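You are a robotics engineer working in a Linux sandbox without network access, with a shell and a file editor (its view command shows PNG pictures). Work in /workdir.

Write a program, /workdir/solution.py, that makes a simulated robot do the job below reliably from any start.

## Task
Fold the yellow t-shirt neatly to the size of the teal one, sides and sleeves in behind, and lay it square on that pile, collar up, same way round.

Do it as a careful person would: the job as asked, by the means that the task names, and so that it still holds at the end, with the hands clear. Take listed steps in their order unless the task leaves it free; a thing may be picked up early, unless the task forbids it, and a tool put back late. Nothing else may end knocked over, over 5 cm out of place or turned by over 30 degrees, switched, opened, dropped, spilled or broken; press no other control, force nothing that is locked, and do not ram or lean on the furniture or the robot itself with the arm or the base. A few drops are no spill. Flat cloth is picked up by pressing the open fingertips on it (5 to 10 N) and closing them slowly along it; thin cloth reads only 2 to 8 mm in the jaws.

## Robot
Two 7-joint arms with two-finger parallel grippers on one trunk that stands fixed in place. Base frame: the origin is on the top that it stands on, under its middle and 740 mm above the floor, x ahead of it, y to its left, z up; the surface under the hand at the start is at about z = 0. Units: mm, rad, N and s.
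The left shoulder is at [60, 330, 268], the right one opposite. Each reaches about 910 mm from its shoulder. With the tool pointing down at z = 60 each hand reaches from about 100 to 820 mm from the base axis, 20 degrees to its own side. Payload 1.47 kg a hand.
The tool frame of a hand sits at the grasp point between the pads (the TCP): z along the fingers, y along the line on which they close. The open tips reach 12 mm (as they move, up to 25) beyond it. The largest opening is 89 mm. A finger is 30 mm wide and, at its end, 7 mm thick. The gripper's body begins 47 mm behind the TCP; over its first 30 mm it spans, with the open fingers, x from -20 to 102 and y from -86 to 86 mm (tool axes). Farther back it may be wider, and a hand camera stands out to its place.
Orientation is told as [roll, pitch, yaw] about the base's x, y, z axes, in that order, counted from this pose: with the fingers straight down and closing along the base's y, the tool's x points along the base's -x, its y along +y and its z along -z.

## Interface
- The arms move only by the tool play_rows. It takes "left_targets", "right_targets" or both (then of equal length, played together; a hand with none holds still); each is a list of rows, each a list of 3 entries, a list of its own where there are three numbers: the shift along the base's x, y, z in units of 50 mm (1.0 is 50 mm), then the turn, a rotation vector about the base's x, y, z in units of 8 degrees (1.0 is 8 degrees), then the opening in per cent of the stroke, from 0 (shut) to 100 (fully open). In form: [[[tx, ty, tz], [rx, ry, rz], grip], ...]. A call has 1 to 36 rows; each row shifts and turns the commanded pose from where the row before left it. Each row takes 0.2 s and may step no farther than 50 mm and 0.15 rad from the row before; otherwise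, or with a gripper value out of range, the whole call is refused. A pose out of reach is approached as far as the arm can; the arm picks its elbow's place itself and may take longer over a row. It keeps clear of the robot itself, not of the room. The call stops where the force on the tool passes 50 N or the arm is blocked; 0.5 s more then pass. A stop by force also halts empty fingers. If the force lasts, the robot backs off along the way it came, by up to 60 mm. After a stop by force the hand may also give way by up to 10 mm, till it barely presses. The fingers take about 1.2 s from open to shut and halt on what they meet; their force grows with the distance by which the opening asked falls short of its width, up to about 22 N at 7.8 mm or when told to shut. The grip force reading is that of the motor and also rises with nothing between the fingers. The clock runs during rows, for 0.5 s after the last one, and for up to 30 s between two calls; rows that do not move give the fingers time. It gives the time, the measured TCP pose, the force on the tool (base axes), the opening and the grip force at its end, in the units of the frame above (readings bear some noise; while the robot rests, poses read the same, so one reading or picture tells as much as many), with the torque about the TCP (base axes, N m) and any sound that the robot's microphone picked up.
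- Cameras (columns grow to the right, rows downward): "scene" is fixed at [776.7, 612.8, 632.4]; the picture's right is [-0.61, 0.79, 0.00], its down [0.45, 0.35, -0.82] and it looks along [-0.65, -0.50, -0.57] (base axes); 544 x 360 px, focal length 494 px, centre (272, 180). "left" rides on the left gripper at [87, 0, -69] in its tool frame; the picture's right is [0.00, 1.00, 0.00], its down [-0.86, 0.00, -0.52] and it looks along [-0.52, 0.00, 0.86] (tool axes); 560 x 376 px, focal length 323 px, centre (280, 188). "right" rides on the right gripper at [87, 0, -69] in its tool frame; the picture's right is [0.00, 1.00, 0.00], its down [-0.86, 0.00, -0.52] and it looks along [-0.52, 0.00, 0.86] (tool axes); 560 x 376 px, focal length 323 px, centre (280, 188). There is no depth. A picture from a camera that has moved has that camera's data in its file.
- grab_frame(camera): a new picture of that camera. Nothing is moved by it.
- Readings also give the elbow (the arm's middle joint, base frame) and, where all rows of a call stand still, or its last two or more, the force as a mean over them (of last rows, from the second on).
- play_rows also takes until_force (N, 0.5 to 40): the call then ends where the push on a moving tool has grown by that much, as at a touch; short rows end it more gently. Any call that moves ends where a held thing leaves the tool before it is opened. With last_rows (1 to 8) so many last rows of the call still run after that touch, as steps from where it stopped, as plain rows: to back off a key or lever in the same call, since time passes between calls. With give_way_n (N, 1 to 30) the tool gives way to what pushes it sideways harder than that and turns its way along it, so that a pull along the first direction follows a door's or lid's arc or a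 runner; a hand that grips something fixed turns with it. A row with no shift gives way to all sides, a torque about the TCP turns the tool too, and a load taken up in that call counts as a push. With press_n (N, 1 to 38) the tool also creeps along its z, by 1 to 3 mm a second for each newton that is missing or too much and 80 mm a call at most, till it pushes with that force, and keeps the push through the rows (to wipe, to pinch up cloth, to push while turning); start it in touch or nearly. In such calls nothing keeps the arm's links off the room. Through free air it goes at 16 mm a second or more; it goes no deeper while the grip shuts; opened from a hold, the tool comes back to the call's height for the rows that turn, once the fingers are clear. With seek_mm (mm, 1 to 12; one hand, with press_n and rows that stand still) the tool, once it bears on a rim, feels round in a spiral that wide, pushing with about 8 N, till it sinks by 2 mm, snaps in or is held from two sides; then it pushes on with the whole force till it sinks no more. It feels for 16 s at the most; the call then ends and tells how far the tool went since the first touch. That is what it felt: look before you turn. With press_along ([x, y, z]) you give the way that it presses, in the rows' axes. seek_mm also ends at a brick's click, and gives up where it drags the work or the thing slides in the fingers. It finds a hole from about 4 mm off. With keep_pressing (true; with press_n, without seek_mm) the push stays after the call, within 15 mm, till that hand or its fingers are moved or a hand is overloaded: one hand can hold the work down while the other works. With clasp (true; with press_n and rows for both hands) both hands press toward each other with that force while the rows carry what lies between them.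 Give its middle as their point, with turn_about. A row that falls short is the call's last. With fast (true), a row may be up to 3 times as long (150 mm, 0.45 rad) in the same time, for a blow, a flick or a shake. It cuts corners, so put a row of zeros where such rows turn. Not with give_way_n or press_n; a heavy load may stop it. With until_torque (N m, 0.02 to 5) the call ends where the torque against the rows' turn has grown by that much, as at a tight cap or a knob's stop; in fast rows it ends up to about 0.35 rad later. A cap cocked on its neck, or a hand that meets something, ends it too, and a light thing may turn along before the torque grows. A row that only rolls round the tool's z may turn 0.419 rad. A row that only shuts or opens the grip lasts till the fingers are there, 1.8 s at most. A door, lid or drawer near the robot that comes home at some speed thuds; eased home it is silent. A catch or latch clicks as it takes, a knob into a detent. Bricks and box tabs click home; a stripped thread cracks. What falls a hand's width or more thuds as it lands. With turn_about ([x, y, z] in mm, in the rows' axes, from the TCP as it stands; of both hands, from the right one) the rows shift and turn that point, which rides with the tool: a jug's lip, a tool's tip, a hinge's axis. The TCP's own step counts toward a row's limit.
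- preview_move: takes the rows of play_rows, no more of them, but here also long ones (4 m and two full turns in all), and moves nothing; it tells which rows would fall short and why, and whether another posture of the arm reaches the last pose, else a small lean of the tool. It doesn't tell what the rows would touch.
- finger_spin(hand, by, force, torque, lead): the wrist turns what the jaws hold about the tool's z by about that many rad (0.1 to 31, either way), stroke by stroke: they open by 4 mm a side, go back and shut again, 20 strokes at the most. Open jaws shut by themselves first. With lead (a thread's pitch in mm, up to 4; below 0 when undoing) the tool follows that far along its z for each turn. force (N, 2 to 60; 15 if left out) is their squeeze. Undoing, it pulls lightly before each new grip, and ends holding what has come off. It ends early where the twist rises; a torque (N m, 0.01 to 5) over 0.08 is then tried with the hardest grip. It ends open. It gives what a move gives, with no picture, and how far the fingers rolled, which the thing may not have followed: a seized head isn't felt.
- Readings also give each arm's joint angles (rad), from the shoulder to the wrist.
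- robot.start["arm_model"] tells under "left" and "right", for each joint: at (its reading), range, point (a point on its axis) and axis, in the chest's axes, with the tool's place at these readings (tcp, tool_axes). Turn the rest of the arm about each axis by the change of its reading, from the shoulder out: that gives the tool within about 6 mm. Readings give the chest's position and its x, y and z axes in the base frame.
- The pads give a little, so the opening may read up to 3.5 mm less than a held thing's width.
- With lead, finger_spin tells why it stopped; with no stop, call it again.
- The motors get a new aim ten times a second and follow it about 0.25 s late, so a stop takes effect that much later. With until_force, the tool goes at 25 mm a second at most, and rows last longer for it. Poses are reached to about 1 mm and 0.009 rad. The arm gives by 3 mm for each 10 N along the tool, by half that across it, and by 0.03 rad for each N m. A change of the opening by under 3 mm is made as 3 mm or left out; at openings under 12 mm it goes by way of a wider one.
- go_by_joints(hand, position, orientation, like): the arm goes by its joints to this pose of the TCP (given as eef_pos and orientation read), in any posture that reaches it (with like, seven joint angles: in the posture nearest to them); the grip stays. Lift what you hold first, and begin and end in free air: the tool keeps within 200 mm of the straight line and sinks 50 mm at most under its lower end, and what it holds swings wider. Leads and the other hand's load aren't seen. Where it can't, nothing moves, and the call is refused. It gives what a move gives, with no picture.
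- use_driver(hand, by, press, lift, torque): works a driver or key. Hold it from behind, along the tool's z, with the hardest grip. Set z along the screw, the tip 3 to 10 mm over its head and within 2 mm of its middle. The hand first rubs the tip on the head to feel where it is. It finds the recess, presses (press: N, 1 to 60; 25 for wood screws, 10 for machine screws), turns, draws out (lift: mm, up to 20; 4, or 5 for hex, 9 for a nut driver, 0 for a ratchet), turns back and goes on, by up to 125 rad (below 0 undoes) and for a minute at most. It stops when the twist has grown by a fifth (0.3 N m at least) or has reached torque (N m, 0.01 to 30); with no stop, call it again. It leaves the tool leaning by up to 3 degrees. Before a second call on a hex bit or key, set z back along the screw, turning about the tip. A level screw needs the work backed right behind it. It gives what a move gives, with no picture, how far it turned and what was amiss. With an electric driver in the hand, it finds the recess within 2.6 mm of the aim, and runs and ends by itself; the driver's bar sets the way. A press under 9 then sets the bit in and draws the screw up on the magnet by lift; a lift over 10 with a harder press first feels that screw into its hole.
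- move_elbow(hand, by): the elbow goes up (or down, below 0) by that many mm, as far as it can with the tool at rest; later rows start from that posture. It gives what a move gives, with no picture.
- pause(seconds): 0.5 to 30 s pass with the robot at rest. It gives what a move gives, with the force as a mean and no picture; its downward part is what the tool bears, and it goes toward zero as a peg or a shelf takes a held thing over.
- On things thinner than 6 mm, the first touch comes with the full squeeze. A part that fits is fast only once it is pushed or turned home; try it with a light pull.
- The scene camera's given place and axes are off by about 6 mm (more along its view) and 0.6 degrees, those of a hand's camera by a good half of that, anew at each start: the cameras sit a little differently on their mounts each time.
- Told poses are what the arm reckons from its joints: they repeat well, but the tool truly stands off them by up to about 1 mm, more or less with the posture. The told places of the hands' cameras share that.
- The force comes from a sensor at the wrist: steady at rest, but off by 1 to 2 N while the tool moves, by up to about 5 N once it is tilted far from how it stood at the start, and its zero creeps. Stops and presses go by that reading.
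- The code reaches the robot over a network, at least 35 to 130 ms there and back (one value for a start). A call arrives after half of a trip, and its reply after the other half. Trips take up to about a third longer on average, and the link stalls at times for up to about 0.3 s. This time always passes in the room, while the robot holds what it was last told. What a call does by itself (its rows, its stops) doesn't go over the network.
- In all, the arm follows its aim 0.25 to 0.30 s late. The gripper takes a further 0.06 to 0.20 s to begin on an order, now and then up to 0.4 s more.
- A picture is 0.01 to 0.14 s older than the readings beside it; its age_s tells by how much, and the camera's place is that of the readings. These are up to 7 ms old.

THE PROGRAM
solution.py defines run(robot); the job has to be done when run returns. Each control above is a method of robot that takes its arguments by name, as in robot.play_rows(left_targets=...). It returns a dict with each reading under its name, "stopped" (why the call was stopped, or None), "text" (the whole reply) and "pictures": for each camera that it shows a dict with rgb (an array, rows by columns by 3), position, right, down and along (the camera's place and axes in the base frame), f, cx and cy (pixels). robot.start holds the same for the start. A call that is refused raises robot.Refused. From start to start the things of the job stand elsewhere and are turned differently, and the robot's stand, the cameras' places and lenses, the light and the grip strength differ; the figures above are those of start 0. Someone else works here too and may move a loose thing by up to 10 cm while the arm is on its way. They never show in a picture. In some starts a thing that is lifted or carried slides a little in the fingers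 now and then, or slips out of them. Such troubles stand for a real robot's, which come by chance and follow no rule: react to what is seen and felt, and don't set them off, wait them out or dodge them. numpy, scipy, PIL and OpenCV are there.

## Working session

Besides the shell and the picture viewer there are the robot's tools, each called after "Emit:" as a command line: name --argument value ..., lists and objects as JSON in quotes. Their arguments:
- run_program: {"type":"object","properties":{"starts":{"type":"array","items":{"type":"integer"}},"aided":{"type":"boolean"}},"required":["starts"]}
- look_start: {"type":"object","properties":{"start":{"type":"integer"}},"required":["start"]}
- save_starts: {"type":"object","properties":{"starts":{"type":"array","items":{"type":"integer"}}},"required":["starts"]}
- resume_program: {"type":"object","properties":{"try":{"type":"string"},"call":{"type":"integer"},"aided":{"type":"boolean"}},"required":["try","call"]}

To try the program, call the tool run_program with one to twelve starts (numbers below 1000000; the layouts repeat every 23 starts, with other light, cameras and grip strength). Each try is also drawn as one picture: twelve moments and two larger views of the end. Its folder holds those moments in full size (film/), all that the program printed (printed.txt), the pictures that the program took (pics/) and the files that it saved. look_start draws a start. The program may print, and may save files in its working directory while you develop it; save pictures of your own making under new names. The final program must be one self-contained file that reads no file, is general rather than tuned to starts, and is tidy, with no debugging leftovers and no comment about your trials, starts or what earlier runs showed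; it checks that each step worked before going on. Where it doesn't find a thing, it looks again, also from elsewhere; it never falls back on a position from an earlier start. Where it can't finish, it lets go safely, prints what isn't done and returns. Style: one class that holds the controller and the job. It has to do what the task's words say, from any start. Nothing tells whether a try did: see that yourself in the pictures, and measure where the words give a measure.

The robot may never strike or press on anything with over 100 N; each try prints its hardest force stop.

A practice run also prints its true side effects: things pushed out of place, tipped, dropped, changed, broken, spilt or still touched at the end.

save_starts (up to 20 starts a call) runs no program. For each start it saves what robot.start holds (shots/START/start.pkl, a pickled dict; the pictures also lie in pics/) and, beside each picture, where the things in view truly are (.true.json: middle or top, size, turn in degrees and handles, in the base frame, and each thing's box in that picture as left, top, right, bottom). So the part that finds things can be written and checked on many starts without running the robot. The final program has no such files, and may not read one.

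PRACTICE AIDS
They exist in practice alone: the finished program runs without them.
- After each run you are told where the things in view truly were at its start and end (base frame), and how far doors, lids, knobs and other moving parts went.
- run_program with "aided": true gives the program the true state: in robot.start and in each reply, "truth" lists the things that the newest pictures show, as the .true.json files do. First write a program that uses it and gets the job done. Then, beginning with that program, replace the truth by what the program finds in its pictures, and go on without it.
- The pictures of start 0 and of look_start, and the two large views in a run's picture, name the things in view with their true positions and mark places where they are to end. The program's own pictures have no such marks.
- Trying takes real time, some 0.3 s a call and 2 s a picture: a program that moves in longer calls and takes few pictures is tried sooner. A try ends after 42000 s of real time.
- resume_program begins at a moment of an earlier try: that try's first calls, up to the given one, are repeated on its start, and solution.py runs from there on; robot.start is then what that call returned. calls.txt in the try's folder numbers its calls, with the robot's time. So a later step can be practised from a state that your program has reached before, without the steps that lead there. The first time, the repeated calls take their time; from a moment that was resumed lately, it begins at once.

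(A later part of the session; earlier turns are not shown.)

View /tmp/s.png

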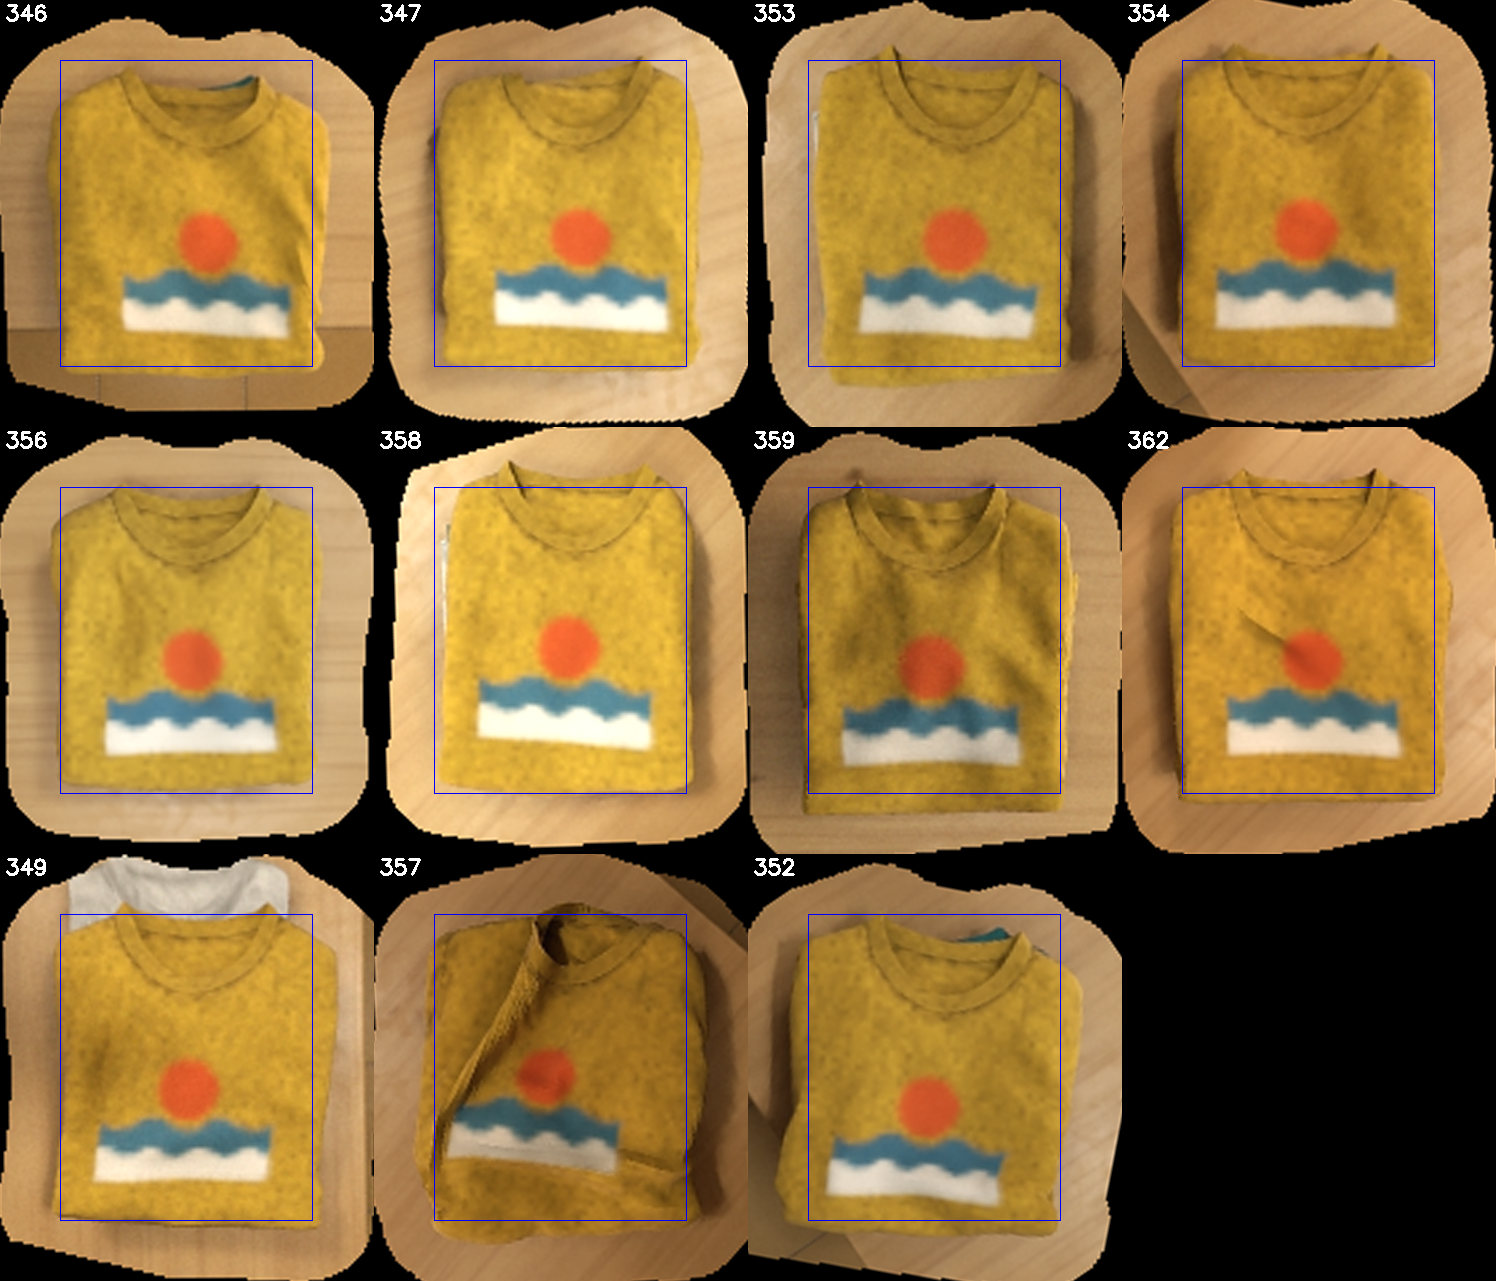

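```bash
cd /workdir && grep -nE "drag_pile|legs|^  pile|edges|NOTE (1|12|13|14) " runs/018_start349/log.txt | cut -c1-230 | head -70; ls runs/018_start349 | head -30; ls runs/018_start349/pics | head -40
```

```text
5:  edges [(-90, 394.0), (0, 922.0), (90, 426.0)]
7:  pile (742-196j) yaw 1 size (188+227j) true None white None found True
11:  legs (742-196j)/1 -> (740+340j)/90 cost 32 via right (681-8j)/35 0.3s
12:  legs (742-196j)/1 -> (740+320j)/-0 cost 25 via right (704+1j)/1 0.4s
13:  legs (742-196j)/1 -> (740-300j)/90 cost 17 via right (740-300j)/90 0.3s
14:  legs (742-196j)/1 -> (740-280j)/-0 cost 10 via right (740-280j)/-0 0.3s
15:  legs (742-196j)/1 -> (740+340j)/-90 cost 32 via right (704+1j)/1 0.4s
16:  legs (742-196j)/1 -> (740-280j)/-0 cost 10 via right (740-280j)/-0 0.3s
17:  #23 [109|34.5] move_pile/slide/drag_pile n=18 L[260, 568, 324] F[0, 0, 0] w88.8/0 R[738, -197, 114] F[0, 0, 0] w88.8/0
18:  #24 [115|36.4] move_pile/slide/drag_pile n=3 R[738, -197, 59] F[0, 0, 0] w88.8/0
19:  #25 [121|37.8] place_pile/move_pile/slide/drag_pile/press n=4 R[738, -196, 48] F[-5, -1, 13] w89.1/0
20:  #26 [131|39.3] move_pile/slide/drag_pile n=5 R[739, -279, 47] F[1, 1, 16] w89.6/1
21:  #27 [140|41.1] move_pile/slide/drag_pile n=2 R[734, -281, 110] F[0, 0, 0] w88.8/0
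23:  pile (744-275j) yaw -0 size (188+227j) true None white None found True
26:NOTE 1 spread score=-1564.0 hems=[0.0, 0.0] sleeves=[0.0, 0.0] front=0.0 misfit=inf ends=[] at (380-497j) 85
38:  pile (744-275j) yaw -0 size (188+227j) true None white None found True
42:  legs (744-275j)/-0 -> (740-280j)/-0 cost 8 via right (740-280j)/-0 0.3s
43:  legs (744-275j)/-0 -> (740+340j)/-90 cost 33 via right (688+41j)/-0 0.3s
44:  legs (744-275j)/-0 -> (740+340j)/90 cost 34 via right (651+27j)/34 0.3s
45:  legs (744-275j)/-0 -> (740+320j)/-0 cost 27 via right (696-5j)/-0 0.3s
46:  legs (744-275j)/-0 -> (740-260j)/-30 cost 10 via right (740-260j)/-30 0.3s
59:  pile (743-275j) yaw -0 size (188+227j) true None white None found True
62:  legs (743-275j)/-0 -> (740-260j)/-30 cost 10 via right (740-260j)/-30 0.3s
63:  legs (743-275j)/-0 -> (740+340j)/-90 cost 33 via right (683-12j)/-34 0.3s
64:  legs (743-275j)/-0 -> (740+340j)/90 cost 33 via right (675-54j)/34 0.3s
65:  legs (743-275j)/-0 -> (740+320j)/-0 cost 27 via right (696-5j)/-0 0.4s
66:  legs (743-275j)/-0 -> (740-280j)/-0 cost 8 via right (740-280j)/-0 0.3s
79:  pile (744-275j) yaw 0 size (188+227j) true None white None found True
82:  legs (744-275j)/0 -> (740-260j)/-30 cost 10 via right (740-260j)/-30 0.3s
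83:  legs (744-275j)/0 -> (740+340j)/-90 cost 33 via right (688+41j)/0 0.3s
84:  legs (744-275j)/0 -> (740+340j)/90 cost 33 via right (675-54j)/34 0.3s
85:  legs (744-275j)/0 -> (740-280j)/-0 cost 8 via right (740-280j)/-0 0.3s
86:  legs (744-275j)/0 -> (740+320j)/-0 cost 27 via right (696-5j)/0 0.3s
100:  pile (744-275j) yaw -0 size (188+227j) true None white None found True
105:  legs (744-275j)/-0 -> (740-260j)/-30 cost 10 via right (740-260j)/-30 0.2s
106:  legs (744-275j)/-0 -> (740+320j)/-0 cost 117 via right (743-256j)/-34 0.3s
107:  legs (744-275j)/-0 -> (740-280j)/-0 cost 8 via right (740-280j)/-0 0.2s
108:  legs (744-275j)/-0 -> (740+340j)/-90 cost 109 via right (600-268j)/34 0.3s
109:  legs (744-275j)/-0 -> (740+340j)/90 cost 110 via right (747-241j)/-69 0.3s
123:  pile (744-275j) yaw -0 size (188+227j) true None white None found True
128:  legs (744-275j)/-0 -> (740+340j)/-90 cost 138 via right (569-280j)/103 0.3s
129:  legs (744-275j)/-0 -> (740+340j)/90 cost 134 via right (744-1j)/-0 0.3s
130:  legs (744-275j)/-0 -> (740+320j)/-0 cost 125 via right (611-184j)/-69 0.3s
131:  legs (744-275j)/-0 -> (740-260j)/-30 cost 10 via right (740-260j)/-30 0.3s
132:  legs (744-275j)/-0 -> (740-280j)/-0 cost 8 via right (740-280j)/-0 0.3s
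146:  pile (744-275j) yaw -0 size (188+227j) true None white None found True
150:  legs (744-275j)/-0 -> (740+340j)/-90 cost 156 via right (693-283j)/138 0.3s
151:  legs (744-275j)/-0 -> (740+340j)/90 cost 139 via right (639-262j)/-34 0.3s
152:  legs (744-275j)/-0 -> (740+320j)/-0 cost 164 via right (732-44j)/-34 0.3s
153:  legs (744-275j)/-0 -> (740-280j)/-0 cost 8 via right (740-280j)/-0 0.3s
154:  legs (744-275j)/-0 -> (740-260j)/-30 cost 10 via right (740-260j)/-30 0.3s
169:  pile (744-275j) yaw -0 size (188+227j) true None white None found True
174:  legs (744-275j)/-0 -> (740-260j)/-30 cost 10 via right (740-260j)/-30 0.3s
175:  legs (744-275j)/-0 -> (740+340j)/-90 cost 222 via right (547-265j)/34 0.3s
176:  legs (744-275j)/-0 -> (740+340j)/90 cost 240 via right (743-256j)/-34 0.3s
177:  legs (744-275j)/-0 -> (740-280j)/-0 cost 8 via right (740-280j)/-0 0.3s
178:  legs (744-275j)/-0 -> (740+320j)/-0 cost 247 via right (561-228j)/-69 0.3s
192:  pile (744-275j) yaw -0 size (188+227j) true None white None found True
196:  legs (744-275j)/-0 -> (740+320j)/-0 cost 29 via right (696-5j)/-0 0.3s
197:  legs (744-275j)/-0 -> (740-280j)/-0 cost 8 via right (740-280j)/-0 0.3s
198:  legs (744-275j)/-0 -> (740-260j)/-30 cost 10 via right (740-260j)/-30 0.3s
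199:  legs (744-275j)/-0 -> (740+340j)/-90 cost 43 via right (696-5j)/-0 0.3s
200:  legs (744-275j)/-0 -> (740+340j)/90 cost 39 via right (688+41j)/-0 0.3s
211:  pile (744-275j) yaw -0 size (188+227j) true None white None found True
224:  pile (744-275j) yaw -0 size (188+227j) true None white None found True
238:  pile (744-275j) yaw -0 size (188+227j) true None white None found True
243:NOTE 12 fold had=[1.0, -1.0, 0.0] folds=[1.0, -1.0, 0.0] misfit=10.78 box=[206.73, 226.51] at (601+18j) -174
244:  legs (744-275j)/-0 -> (500+240j)/80 cost 42 via right (696-5j)/-0 0.4s
245:  legs (744-275j)/-0 -> (440-260j)/90 cost 27 via right (695-252j)/69 0.4s
246:  legs (744-275j)/-0 -> (440-240j)/90 cost 27 via right (695-252j)/69 0.4s
calls.txt
film
film.png
log.txt
note01.png
note02.png
note03.png
note04.png
note05.png
note06.png
note07.png
note08.png
note09.png
note10.png
note11.png
note12.png
note13.png
note14.png
note15.png
note16.png
note17.png
note18.png
note19.png
note20.png
note21.png
note22.png
note23.png
note24.png
note25.png
note26.png
000_left.json
000_left.png
000_right.json
000_right.png
000_scene.json
000_scene.png
004_left.json
004_left.png
005_right.json
005_right.png
008_left.json
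008_left.png
009_right.json
009_right.png
013_left.json
013_left.png
014_right.json
014_right.png
017_right.json
017_right.png
021_right.json
021_right.png
036_right.json
036_right.png
040_right.json
040_right.png
047_right.json
047_right.png
054_scene.json
054_scene.png
056_scene.json
056_scene.png
059_scene.json
059_scene.png
063_right.json
063_right.png
066_left.json
066_left.png
075_right.json
075_right.png
```

View /workdir/runs/018_start349/film.png

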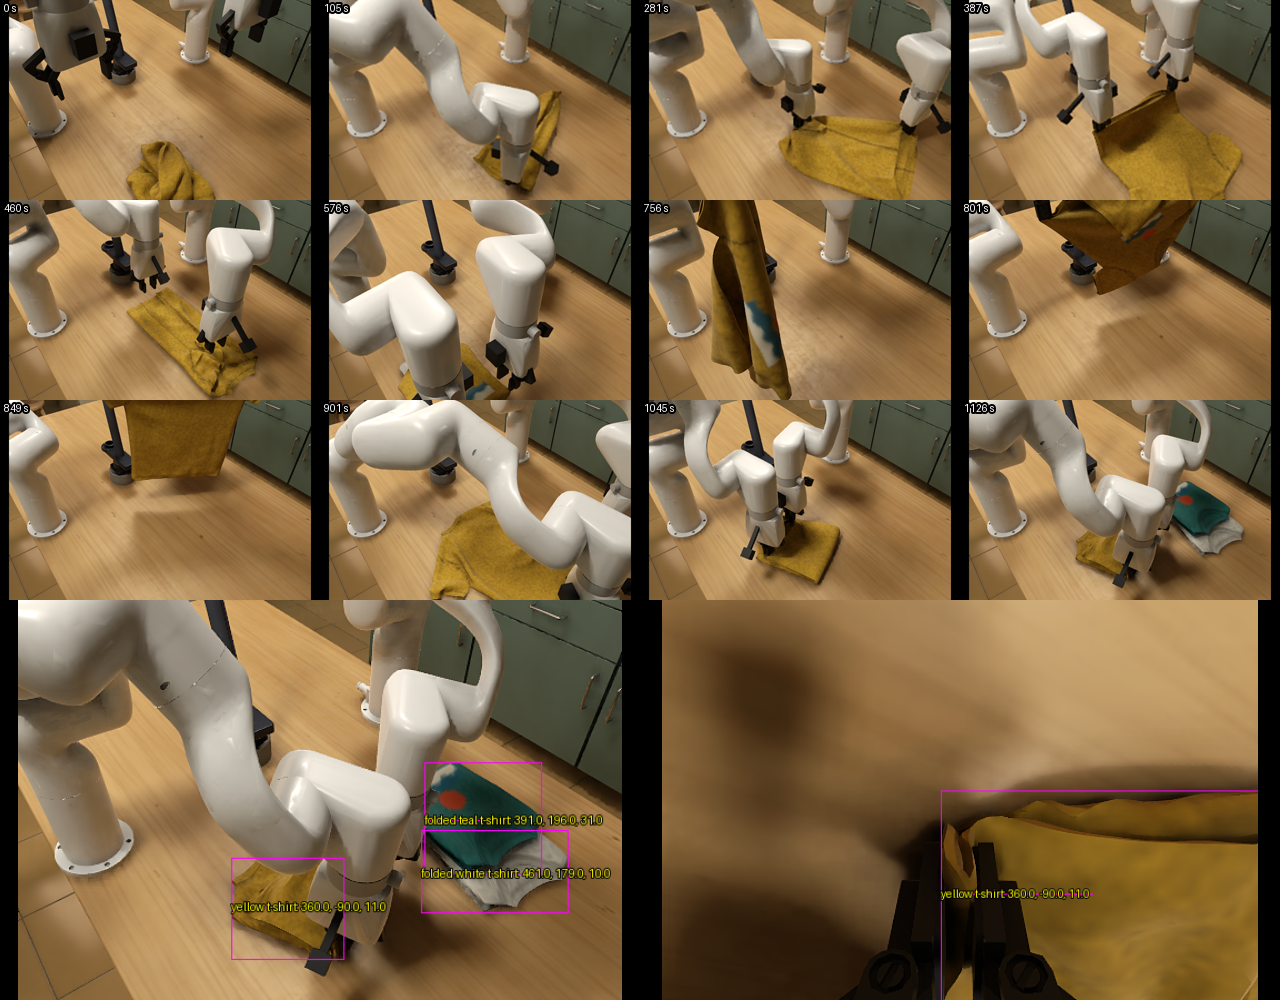

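```bash
cd /workdir && sed -n 244,285p runs/018_start349/log.txt | cut -c1-230; grep -n "drag_pile" runs/018_start349/log.txt | cut -c1-200 | tail -40
```

```text
  legs (744-275j)/-0 -> (500+240j)/80 cost 42 via right (696-5j)/-0 0.4s
  legs (744-275j)/-0 -> (440-260j)/90 cost 27 via right (695-252j)/69 0.4s
  legs (744-275j)/-0 -> (440-240j)/90 cost 27 via right (695-252j)/69 0.4s
  legs (744-275j)/-0 -> (440+240j)/90 cost 44 via right (696-5j)/-0 0.4s
  legs (744-275j)/-0 -> (500-220j)/100 cost 27 via right (695-252j)/69 0.3s
  legs (744-275j)/-0 -> (440-240j)/90 cost 27 via right (695-252j)/69 0.4s
  #308 [7111|519.3] move_pile/slide/drag_pile n=17 L[259, 568, 324] F[0, 0, 0] w88.8/0 R[745, -276, 114] F[0, -1, 0] w88.8/0
  #309 [7115|520.5] move_pile/slide/drag_pile n=3 R[744, -275, 59] F[0, 0, 0] w88.8/0
  #310 [7122|521.9] place_pile/move_pile/slide/drag_pile/press n=4 R[746, -275, 48] F[-4, -1, 12] w89.1/0
  #311 [7144|525.0] move_pile/slide/drag_pile n=13 R[701, -250, 47] F[4, 0, 17] w89.6/1
  #312 [7149|526.1] move_pile/slide/drag_pile n=2 R[694, -252, 109] F[0, 0, 0] w88.8/0
  #314 [7158|528.8] top_shirt/top_shirt/fly n=10 L[260, 568, 324] F[0, 0, -1] w88.8/0 R[655, -258, 352] F[0, 0, 0] w88.8/0
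  pile (701-254j) yaw 67 size (188+227j) true None white None found True
  legs (701-254j)/67 -> (440-240j)/90 cost 15 via right (440-240j)/90 0.3s
  #317 [7173|533.6] move_pile/slide/park n=15 R[261, -567, 324] F[0, 0, 0] w88.8/0
  #319 [7183|537.5] move_pile/slide/drag_pile n=16 L[259, 568, 324] F[0, 0, 0] w88.8/0 R[702, -255, 114] F[0, 0, 0] w88.8/0
  #320 [7186|538.5] k/place_pile/move_pile/slide/drag_pile/raise_elbow n=0 
  #321 [7189|539.8] move_pile/slide/drag_pile n=3 R[701, -255, 58] F[0, 0, 0] w88.8/0
  #322 [7196|541.1] place_pile/move_pile/slide/drag_pile/press n=4 R[702, -255, 48] F[-3, -1, 10] w89.1/0
  #323 [7237|544.7] move_pile/slide/drag_pile n=15 R[450, -238, 47] F[9, 1, 18] w89.1/1
  #324 [7242|545.7] move_pile/slide/drag_pile n=2 R[439, -241, 112] F[0, 0, -1] w88.8/0
  #326 [7250|547.7] top_shirt/top_shirt/fly n=7 L[258, 567, 324] F[0, 0, -1] w88.8/0 R[392, -251, 352] F[0, 0, 0] w88.8/0
  pile (445-239j) yaw 90 size (188+227j) true None white None found True
  #329 [7260|551.0] step/stack/park n=13 R[260, -568, 324] F[0, 0, 0] w88.8/0
  stackplan {'left': [((422+78j), 60, None), ((519+88j), 172, None), ((418-37j), 249, None), ((317-161j), 249, None), ((325-161j), 219, None), ((469-161j), 114, None), ((506-160j), 76, None), ((514-160j), 64, None)], 'right': [((4
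  #331 [7271|554.9] stack/take/take n=16 L[377, 74, 99] F[0, 0, 0] w66.7/0 R[396, -80, 99] F[0, 0, 0] w62.1/0
  #334 [7294|556.6] stack/take/take n=4 L[381, 79, 46] F[0, 0, 0] w66.7/0 R[398, -78, 45] F[0, 0, 0] w62.1/0
  #335 [7328|558.0] stack/take/take/pinch/press n=4 L[382, 79, 36] F[0, 0, 0] w66.7/0 R[400, -79, 35] F[0, 0, 0] w62.1/0
  #336 [7368|559.4] stack/take/take/pinch/press n=4 L[382, 79, 26] F[-1, 0, 0] w67.2/0 R[401, -78, 26] F[-1, 0, 3] w62.1/0
  #337 [7420|560.7] stack/take/take/pinch/press n=4 L[384, 79, 24] F[-3, 2, 8] w68.0/2 R[401, -77, 25] F[-2, -1, 7] w62.9/2
  #338 [7563|563.5] step/stack/take/take/pinch n=11 L[413, 80, 33] F[-2, -1, 6] w8.4/23 R[428, -74, 32] F[-1, 0, 7] w8.4/23
  took {'left': ((-3-4j), 401, 50), 'right': ((-4-3j), 411, 45)}
  #339 [7744|568.3] step/stack n=21 L[315, -160, 270] F[0, 0, -1] w7.6/22 R[317, -319, 270] F[0, 0, -1] w7.6/22
  #341 [7930|572.5] step/stack n=14 L[514, -161, 89] F[-1, 0, 0] w7.6/21 R[513, -316, 89] F[0, 0, 0] w7.6/22
  #343 [7977|573.9] stack/release/release n=2 L[514, -161, 89] F[0, 0, 0] w29.7/0 R[513, -317, 89] F[0, 0, 0] w29.7/0
  #344 [8011|575.5] stack/release/release n=5 L[554, -158, 163] F[-1, 1, -2] w29.7/0 R[551, -316, 164] F[0, 0, 0] w29.7/0
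  #347 [8025|580.7] top_shirt/top_shirt/fly n=23 L[258, 566, 326] F[0, 0, 0] w88.3/0 R[397, -250, 351] F[0, -1, 0] w88.8/0
NOTE 13 pile low=[-6.53, -5.43] high=[17.09, 6.8] printed=(-2.87+54.3j) size=(208.92+238.83j) turn=0.95 fill=0.91 flaw=23.63 at (445-239j) 0
  #350 [8030|582.3] top_shirt/top_shirt/fly n=4 L[259, 567, 323] F[0, 0, 0] w88.3/0 R[398, -250, 353] F[0, 0, 0] w88.8/0
  #353 [8035|583.9] top_shirt/top_shirt/fly n=4 L[260, 568, 324] F[0, 0, 0] w88.3/0 R[336, -264, 351] F[0, 0, 0] w88.8/0
  #356 [8040|585.4] top_shirt/top_shirt/fly n=4 L[259, 568, 323] F[0, 0, 0] w88.3/0 R[460, -235, 354] F[0, 0, 0] w88.8/0
  #359 [8051|589.4] survey/survey/fly n=16 L[328, 204, 501] F[0, 0, -1] w88.3/0 R[328, -206, 500] F[0, 0, 0] w88.8/0
17:  #23 [109|34.5] move_pile/slide/drag_pile n=18 L[260, 568, 324] F[0, 0, 0] w88.8/0 R[738, -197, 114] F[0, 0, 0] w88.8/0
18:  #24 [115|36.4] move_pile/slide/drag_pile n=3 R[738, -197, 59] F[0, 0, 0] w88.8/0
19:  #25 [121|37.8] place_pile/move_pile/slide/drag_pile/press n=4 R[738, -196, 48] F[-5, -1, 13] w89.1/0
20:  #26 [131|39.3] move_pile/slide/drag_pile n=5 R[739, -279, 47] F[1, 1, 16] w89.6/1
21:  #27 [140|41.1] move_pile/slide/drag_pile n=2 R[734, -281, 110] F[0, 0, 0] w88.8/0
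250:  #308 [7111|519.3] move_pile/slide/drag_pile n=17 L[259, 568, 324] F[0, 0, 0] w88.8/0 R[745, -276, 114] F[0, -1, 0] w88.8/0
251:  #309 [7115|520.5] move_pile/slide/drag_pile n=3 R[744, -275, 59] F[0, 0, 0] w88.8/0
252:  #310 [7122|521.9] place_pile/move_pile/slide/drag_pile/press n=4 R[746, -275, 48] F[-4, -1, 12] w89.1/0
253:  #311 [7144|525.0] move_pile/slide/drag_pile n=13 R[701, -250, 47] F[4, 0, 17] w89.6/1
254:  #312 [7149|526.1] move_pile/slide/drag_pile n=2 R[694, -252, 109] F[0, 0, 0] w88.8/0
259:  #319 [7183|537.5] move_pile/slide/drag_pile n=16 L[259, 568, 324] F[0, 0, 0] w88.8/0 R[702, -255, 114] F[0, 0, 0] w88.8/0
260:  #320 [7186|538.5] k/place_pile/move_pile/slide/drag_pile/raise_elbow n=0 
261:  #321 [7189|539.8] move_pile/slide/drag_pile n=3 R[701, -255, 58] F[0, 0, 0] w88.8/0
262:  #322 [7196|541.1] place_pile/move_pile/slide/drag_pile/press n=4 R[702, -255, 48] F[-3, -1, 10] w89.1/0
263:  #323 [7237|544.7] move_pile/slide/drag_pile n=15 R[450, -238, 47] F[9, 1, 18] w89.1/1
264:  #324 [7242|545.7] move_pile/slide/drag_pile n=2 R[439, -241, 112] F[0, 0, -1] w88.8/0
344:  #459 [9518|718.3] move_pile/slide/drag_pile n=13 L[260, 568, 324] F[0, 0, 0] w88.3/0 R[427, -229, 114] F[0, -1, 0] w88.8/0
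345:  #460 [9522|719.5] move_pile/slide/drag_pile n=3 R[427, -229, 58] F[0, -1, 0] w88.8/0
346:  #461 [9529|720.9] place_pile/move_pile/slide/drag_pile/press n=4 R[428, -228, 47] F[-7, -2, 16] w89.1/1
347:  #462 [9551|724.4] move_pile/slide/drag_pile n=15 R[741, -298, 47] F[-8, 1, 16] w89.1/1
348:  #463 [9557|725.5] move_pile/slide/drag_pile n=2 R[739, -300, 112] F[0, -1, 0] w88.8/0
490:  #675 [13600|1070.0] move_pile/slide/drag_pile n=17 L[259, 568, 324] F[0, 0, 0] w88.8/0 R[743, -297, 114] F[0, 0, -1] w88.3/0
491:  #676 [13602|1071.3] move_pile/slide/drag_pile n=3 R[743, -298, 59] F[0, 0, 0] w88.3/0
492:  #677 [13606|1072.7] place_pile/move_pile/slide/drag_pile/press n=4 R[744, -297, 48] F[-3, 0, 10] w89.1/1
493:  #678 [13625|1077.0] move_pile/slide/drag_pile n=19 R[701, -216, 46] F[7, 2, 17] w89.9/3
494:  #679 [13629|1078.0] move_pile/slide/drag_pile n=2 R[693, -219, 106] F[0, 0, -1] w88.3/0 STOP stopped in row 2 (right hand): the held thing left the tool; the commanded pose is now the measured o
495:  #680 [13631|1078.8] drag_pile n=1 R[701, -216, 123] F[0, -1, -1] w88.3/0
500:  #687 [13659|1090.6] move_pile/slide/drag_pile n=17 L[259, 567, 324] F[0, 0, 0] w88.8/0 R[704, -218, 114] F[0, 0, 0] w88.3/0
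501:  #688 [13661|1091.6] k/place_pile/move_pile/slide/drag_pile/raise_elbow n=0 
502:  #689 [13664|1092.7] move_pile/slide/drag_pile n=3 R[705, -219, 58] F[0, 0, 0] w88.3/0
503:  #690 [13669|1094.1] place_pile/move_pile/slide/drag_pile/press n=4 R[706, -219, 48] F[-5, -1, 12] w89.1/1
504:  #691 [13704|1101.3] move_pile/slide/drag_pile n=33 R[388, 202, 46] F[8, -2, 18] w90.5/3
505:  #692 [13709|1102.4] move_pile/slide/drag_pile n=2 R[379, 200, 108] F[0, 0, 0] w88.3/0 STOP stopped in row 2 (right hand): the held thing left the tool; the commanded pose is now the measured one
506:  #693 [13711|1103.2] drag_pile n=1 R[388, 202, 125] F[0, 0, 0] w88.3/0
```

```bash
cd /workdir && ls runs/018_start349/pics/*.png | grep -v scene | sed 's/.*\///' | tr '\n' ' '; grep -n "top_shirt/fly" runs/018_start349/log.txt | cut -c1-60 | tr '\n' ';'; sed -n 1,12p runs/018_start349/calls.txt
```

```text
000_left.png 000_right.png 004_left.png 005_right.png 008_left.png 009_right.png 013_left.png 014_right.png 017_right.png 021_right.png 036_right.png 040_right.png 047_right.png 063_right.png 066_left.png 075_right.png 090_right.png 094_left.png 101_right.png 117_right.png 121_left.png 127_left.png 128_right.png 144_right.png 147_left.png 151_left.png 158_left.png 159_right.png 173_right.png 176_right.png 179_right.png 186_left.png 187_right.png 203_right.png 206_left.png 209_left.png 215_left.png 216_right.png 233_right.png 236_right.png 239_right.png 246_left.png 247_right.png 261_right.png 264_left.png 274_left.png 275_right.png 286_right.png 289_right.png 294_left.png 295_right.png 307_right.png 310_right.png 313_right.png 318_left.png 319_right.png 331_right.png 334_left.png 348_right.png 360_right.png 366_left.png 367_right.png 382_right.png 385_right.png 388_right.png 391_right.png 394_left.png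 395_right.png 398_left.png 399_right.png 402_left.png 403_right.png 406_right.png 409_right.png 412_right.png 416_right.png 423_right.png 436_right.png 439_right.png 443_right.png 446_left.png 447_right.png 450_left.png 451_right.png 454_left.png 455_right.png 458_right.png 461_right.png 464_right.png 467_right.png 474_left.png 489_right.png 492_left.png 503_right.png 506_left.png 513_right.png 527_right.png 530_left.png 536_left.png 537_right.png 552_right.png 555_left.png 558_left.png 564_left.png 565_right.png 581_right.png 584_right.png 587_right.png 590_right.png 596_left.png 597_right.png 609_right.png 612_right.png 615_right.png 625_left.png 626_right.png 637_right.png 640_right.png 643_right.png 648_left.png 649_right.png 660_right.png 663_left.png 669_left.png 670_right.png 681_right.png 684_right.png 687_right.png 693_left.png 694_right.png 705_right.png 708_right.png 722_right.png 736_left.png 741_left.png 742_right.png 6:  #14 [64|19.0] top_shirt/top_shirt/fly n=16 L[260, 568, 3;22:  #29 [149|43.2] top_shirt/top_shirt/fly n=7 L[259, 568, ;37:  #52 [929|80.3] top_shirt/top_shirt/fly n=22 L[260, 567,;58:  #76 [1589|122.8] top_shirt/top_shirt/fly n=19 L[258, 56;78:  #99 [2111|163.8] top_shirt/top_shirt/fly n=19 L[259, 56;99:  #123 [2754|204.7] top_shirt/top_shirt/fly n=16 L[260, 5;122:  #149 [3527|254.4] top_shirt/top_shirt/fly n=14 L[261, ;145:  #177 [4206|301.2] top_shirt/top_shirt/fly n=19 L[261, ;168:  #205 [4984|351.7] top_shirt/top_shirt/fly n=19 L[260, ;191:  #231 [5646|398.9] top_shirt/top_shirt/fly n=25 L[260, ;210:  #255 [6062|431.7] top_shirt/top_shirt/fly n=18 L[258, ;223:  #275 [6577|464.9] top_shirt/top_shirt/fly n=20 L[259, ;237:  #298 [7051|498.8] top_shirt/top_shirt/fly n=17 L[260, ;255:  #314 [7158|528.8] top_shirt/top_shirt/fly n=10 L[260, ;265: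  #326 [7250|547.7] top_shirt/top_shirt/fly n=7 L[258, 5;280:  #347 [8025|580.7] top_shirt/top_shirt/fly n=23 L[258, ;282:  #350 [8030|582.3] top_shirt/top_shirt/fly n=4 L[259, 5;283:  #353 [8035|583.9] top_shirt/top_shirt/fly n=4 L[260, 5;284:  #356 [8040|585.4] top_shirt/top_shirt/fly n=4 L[259, 5;289:  #371 [8094|601.1] top_shirt/top_shirt/fly n=16 L[259, ;290:  #374 [8100|602.6] top_shirt/top_shirt/fly n=4 L[260, 5;291:  #377 [8107|604.2] top_shirt/top_shirt/fly n=4 L[259, 5;308:  #400 [8552|636.8] top_shirt/top_shirt/fly n=13 L[259, ;309:  #403 [8558|638.5] top_shirt/top_shirt/fly n=4 L[259, 5;310:  #406 [8565|640.8] top_shirt/top_shirt/fly n=4 L[259, 5;315:  #421 [8619|658.0] top_shirt/top_shirt/fly n=16 L[258, ;316:  #424 [8628|660.4] top_shirt/top_shirt/fly n=4 L[260, 5;317:  #427 [8636|662.6] top_shirt/top_shirt/fly n=4 L[260, 5;333:  #451 [9467|702.0] top_shirt/top_shirt/fly n=19 L[260, ;349:  #465 [9566|728.3] top_shirt/top_shirt/fly n=7 L[258, 5;364:  #488 [10214|770.0] top_shirt/top_shirt/fly n=25 L[258,;381:  #513 [10833|814.4] top_shirt/top_shirt/fly n=15 L[260,;400:  #542 [11522|861.2] top_shirt/top_shirt/fly n=19 L[258,;418:  #570 [12044|904.6] top_shirt/top_shirt/fly n=15 L[259,;434:  #598 [12347|944.0] top_shirt/top_shirt/fly n=19 L[260,;448:  #621 [12728|978.4] top_shirt/top_shirt/fly n=18 L[260,;463:  #642 [13160|1018.0] top_shirt/top_shirt/fly n=15 L[259;477:  #665 [13554|1053.4] top_shirt/top_shirt/fly n=20 L[259;496:  #682 [13638|1082.0] top_shirt/top_shirt/fly n=13 L[259;507:  #695 [13725|1109.2] top_shirt/top_shirt/fly n=23 L[335;1 0.1 s preview_move
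2 6.2 s play_rows
3 6.3 s grab_frame
4 6.4 s grab_frame
5 6.5 s preview_move
6 10.2 s play_rows
7 10.3 s grab_frame
8 10.4 s grab_frame
9 10.5 s preview_move
10 14.3 s play_rows
11 14.4 s grab_frame
12 14.5 s grab_frame
```

```bash
cd /workdir && cat > /tmp/pics.py <<'E'
import sys,cv2,numpy as np
d=f'/workdir/runs/{sys.argv[1]}_start{sys.argv[2]}/'
ims=[]
for n in sys.argv[3:]:
    im=cv2.imread(d+('pics/'+n+'.png' if not n.startswith('scene') else n)); im=cv2.resize(im,(520,348)); cv2.putText(im,n,(5,22),0,.7,(0,0,255),2); ims.append(im)
ims+=[ims[0]*0]*(-len(ims)%3)
cv2.imwrite('/tmp/s.png',np.vstack([np.hstack(ims[i:i+3]) for i in range(0,len(ims),3)]))
E
python3 /tmp/pics.py 018 349 021_right 036_right 331_right 348_right 360_right 382_right 503_right 722_right 736_left
```

```text
(no output)
```

View /tmp/s.png

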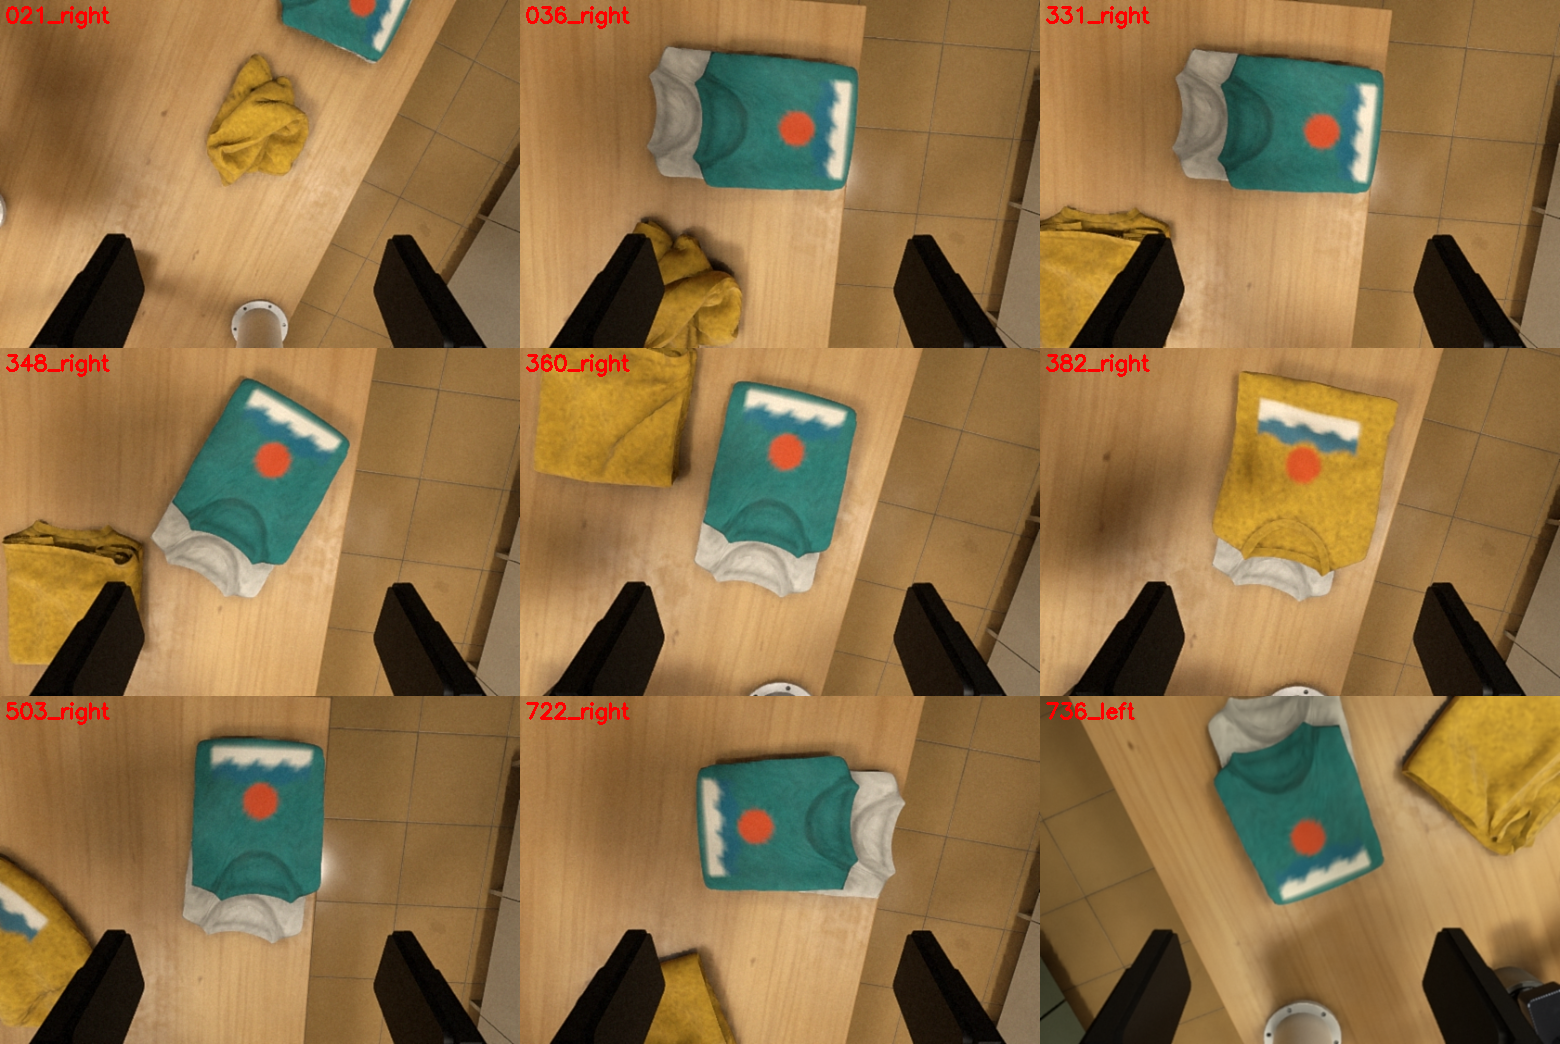

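```bash
cd /workdir && for s in 358 352; do grep -n -m1 -A14 "stackplan" runs/018_start$s/log.txt | cut -c1-520; done; ls runs/018_start358/scene* | sed 's/.*\///' | tr '\n' ' '; echo;  ls runs/018_start352/scene* | sed 's/.*\///' | tr '\n' ' '
```

```text
145:  stackplan {'left': [((370+41j), 60, None), ((292-18j), 174, None), ((390+152j), 251, None), ((491+316j), 251, None), ((483+316j), 221, None), ((336+315j), 114, None), ((299+314j), 76, None), ((291+314j), 64, None)], 'right': [((453-69j), 60, None), ((375-129j), 174, None), ((435+21j), 251, None), ((492+177j), 251, None), ((484+177j), 221, None), ((338+176j), 114, None), ((301+176j), 76, None), ((293+176j), 64, None)]} hang/length [184. 225.] truth None
146-  #216 [5301|355.0] stack/take/take n=17 L[403, 66, 98] F[0, 0, 0] w61.9/0 R[487, -43, 99] F[0, -1, 0] w62.9/0
147-  #219 [5322|356.7] stack/take/take n=4 L[399, 65, 46] F[-1, 0, 0] w61.9/0 R[485, -40, 45] F[0, -1, 0] w62.9/0
148-  #220 [5366|358.1] stack/take/take/pinch/press n=4 L[398, 65, 35] F[0, 0, 0] w61.9/0 R[483, -41, 34] F[0, -1, 0] w62.9/0
149-  #221 [5426|359.6] stack/take/take/pinch/press n=4 L[397, 64, 25] F[0, 0, 4] w61.9/1 R[483, -42, 25] F[0, -1, 3] w62.9/0
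150-  #222 [5498|361.0] stack/take/take/pinch/press n=4 L[398, 65, 25] F[-1, 2, 8] w62.4/2 R[484, -41, 24] F[-1, -2, 7] w63.6/2
151-  #223 [5628|363.6] step/stack/take/take/pinch n=10 L[378, 48, 32] F[1, 0, 7] w3.6/28 R[462, -56, 31] F[1, 0, 7] w4.1/28
152-  took {'left': ((-4+2j), 435, 45), 'right': ((-0+5j), 522, 46)}
153-  #224 [5848|368.8] step/stack n=23 L[488, 316, 272] F[0, -1, -1] w3.1/28 R[489, 173, 272] F[0, 0, 0] w3.6/28
154-  #226 [5983|372.3] step/stack n=14 L[292, 314, 88] F[0, 0, 0] w3.1/28 R[293, 176, 88] F[0, 0, 0] w3.6/28
155-  #228 [6047|374.0] stack/release/release n=2 L[292, 314, 88] F[0, 0, 1] w30.5/0 R[294, 176, 88] F[0, -1, 0] w29.5/0
156-  #229 [6110|376.1] stack/release/release n=5 L[253, 313, 163] F[-1, 0, 0] w30.5/0 R[254, 175, 163] F[0, -1, 0] w29.5/0
157-  #232 [6127|381.3] top_shirt/top_shirt/fly n=22 L[317, 259, 353] F[0, 0, 0] w88.8/0 R[258, -568, 325] F[0, -1, 0] w88.3/0
158-NOTE 10 pile low=[4.68, -27.01] high=[50.5, -4.98] printed=(22.48+34.72j) size=(234.79+233.43j) turn=-11.33 fill=0.79 flaw=50.5 at (364+246j) -179
159-  #235 [6133|383.0] top_shirt/top_shirt/fly n=4 L[317, 259, 352] F[0, -1, 0] w88.8/0 R[260, -568, 323] F[0, -1, 0] w88.3/0
164:  stackplan {'left': [((302+106j), 60, None), ((217+57j), 172, None), ((454+133j), 249, None), ((692+197j), 249, None), ((684+200j), 219, None), ((547+244j), 114, None), ((512+256j), 76, None), ((504+258j), 64, None)], 'right': [((377-22j), 60, None), ((292-72j), 172, None), ((469-14j), 249, None), ((646+56j), 249, None), ((638+58j), 219, None), ((501+103j), 114, None), ((466+114j), 76, None), ((458+117j), 64, None)]} hang/length [182. 222.] truth None
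165-  #230 [4270|385.8] stack/take/take n=18 L[340, 129, 99] F[0, 0, 0] w64.8/0 R[413, 0, 99] F[1, 0, 0] w61.6/0
166-  #233 [4294|387.5] stack/take/take n=4 L[336, 124, 46] F[0, -1, 0] w64.8/0 R[410, -4, 45] F[0, 0, 0] w61.9/0
167-  #234 [4337|388.9] stack/take/take/pinch/press n=4 L[336, 123, 36] F[0, -1, 0] w64.8/0 R[408, -5, 34] F[0, 0, 0] w61.9/1
168-  #235 [4388|390.3] stack/take/take/pinch/press n=4 L[334, 123, 27] F[0, -1, 2] w65.2/0 R[408, -5, 25] F[1, -1, 5] w62.4/1
169-  #236 [4448|391.7] stack/take/take/pinch/press n=4 L[334, 122, 24] F[0, 0, 5] w65.2/1 R[408, -5, 25] F[0, -1, 7] w62.8/3
170-  #237 [4619|394.5] step/stack/take/take/pinch n=11 L[312, 108, 33] F[2, 1, 6] w8.4/28 R[386, -17, 32] F[2, 0, 8] w7.6/22
171-  took {'left': ((-5-1j), 349, 48), 'right': ((-5-0j), 490, 45)}
172-  #238 [4881|400.3] step/stack n=26 L[688, 198, 270] F[0, -1, 0] w7.6/26 R[639, 50, 268] F[1, 0, 0] w7.2/20
173-  #240 [5054|403.8] step/stack n=14 L[505, 259, 87] F[0, -1, 1] w7.9/26 R[458, 116, 90] F[1, 0, 0] w7.2/20
174-  #242 [5121|405.3] stack/release/release n=2 L[505, 259, 88] F[0, -1, 0] w29.5/0 R[458, 116, 89] F[1, 0, 0] w30.0/0
175-  #243 [5184|406.9] stack/release/release n=5 L[466, 271, 163] F[0, 0, 0] w30.0/0 R[421, 129, 164] F[0, 0, 0] w30.0/0
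176-  #246 [5200|412.2] top_shirt/top_shirt/fly n=22 L[502, 181, 352] F[0, 0, 0] w88.8/0 R[260, -568, 324] F[0, 0, 0] w88.8/0
177-NOTE 9 pile low=[-0.02, -11.58] high=[24.95, 1.91] printed=(17.27+57.22j) size=(206.58+242j) turn=4.74 fill=0.9 flaw=24.97 at (549+165j) 162
178-  #249 [5206|413.8] top_shirt/top_shirt/fly n=4 L[503, 181, 353] F[-1, -1, 1] w88.8/0 R[259, -568, 324] F[1, 0, 0] w88.8/0
scene031_held.jpg scene033_held.jpg scene036_free.jpg scene054_held.jpg scene056_held.jpg scene059_free.jpg scene077_held.jpg scene079_held.jpg scene082_free.jpg scene100_held.jpg scene102_held.jpg scene104_held.jpg scene107_free.jpg scene127_held.jpg scene130_free.jpg scene150_held.jpg scene153_free.jpg scene170_held.jpg scene173_free.jpg scene190_held.jpg scene193_free.jpg scene225_held.jpg scene227_held.jpg scene230_free.jpg scene280_held.jpg scene282_held.jpg scene285_free.jpg scene319_held.jpg scene321_held.jpg scene324_free.jpg scene341_held.jpg scene343_held.jpg scene345_held.jpg scene348_free.jpg scene366_held.jpg scene368_held.jpg scene370_held.jpg scene373_free.jpg scene392_held.jpg scene395_free.jpg scene417_held.jpg scene420_free.jpg scene437_held.jpg scene440_free.jpg scene457_held.jpg scene460_free.jpg scene492_held.jpg scene494_held.jpg scene497_free.jpg scene508_pushed.jpg scene519_pushed.jpg scene529_pushed.jpg 
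scene048_held.jpg scene050_held.jpg scene053_free.jpg scene075_held.jpg scene077_held.jpg scene080_free.jpg scene097_held.jpg scene099_held.jpg scene101_held.jpg scene104_free.jpg scene122_held.jpg scene125_free.jpg scene149_held.jpg scene152_free.jpg scene169_held.jpg scene172_free.jpg scene190_held.jpg scene193_free.jpg scene239_held.jpg scene241_held.jpg scene244_free.jpg scene341_held.jpg scene343_held.jpg scene346_free.jpg scene404_held.jpg scene406_held.jpg scene409_free.jpg scene426_held.jpg scene428_held.jpg scene430_held.jpg scene433_free.jpg scene453_held.jpg scene455_held.jpg scene457_held.jpg scene460_free.jpg scene479_held.jpg scene482_free.jpg scene503_held.jpg scene506_free.jpg scene523_held.jpg scene526_free.jpg scene544_held.jpg scene547_free.jpg scene581_held.jpg scene583_held.jpg scene586_free.jpg scene635_held.jpg scene637_held.jpg scene640_free.jpg scene674_held.jpg scene676_held.jpg scene679_free.jpg scene696_held.jpg scene698_held.jpg scene700_held.jpg scene703_free.jpg scene722_held.jpg scene724_held.jpg scene726_held.jpg 
```

```bash
cd /workdir && python3 - <<'E'
import cv2,numpy as np
F=[('358','note09.png'),('358','scene225_held.jpg'),('358','scene227_held.jpg'),('358','note10.png'),
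('352','note05.png'),('352','note06.png'),('352','note07.png'),('352','note08.png'),
('352','note09.png'),('352','note17.png'),('352','note18.png'),('352','note19.png')]
ims=[]
for s,f in F:
    im=cv2.imread(f'runs/018_start{s}/{f}')
    if f.startswith('scene'): im=im[:,100:460]
    elif f in('note09.png','note10.png','note08.png'): im=im[150:490,150:490]
    im=cv2.resize(im,(400,400),interpolation=cv2.INTER_AREA); cv2.putText(im,s+' '+f[:9],(5,390),0,.6,(255,255,255),2); ims.append(im)
cv2.imwrite('/tmp/s.png',np.vstack([np.hstack(ims[i:i+4]) for i in range(0,len(ims),4)]))
E
```

```text
(no output)
```

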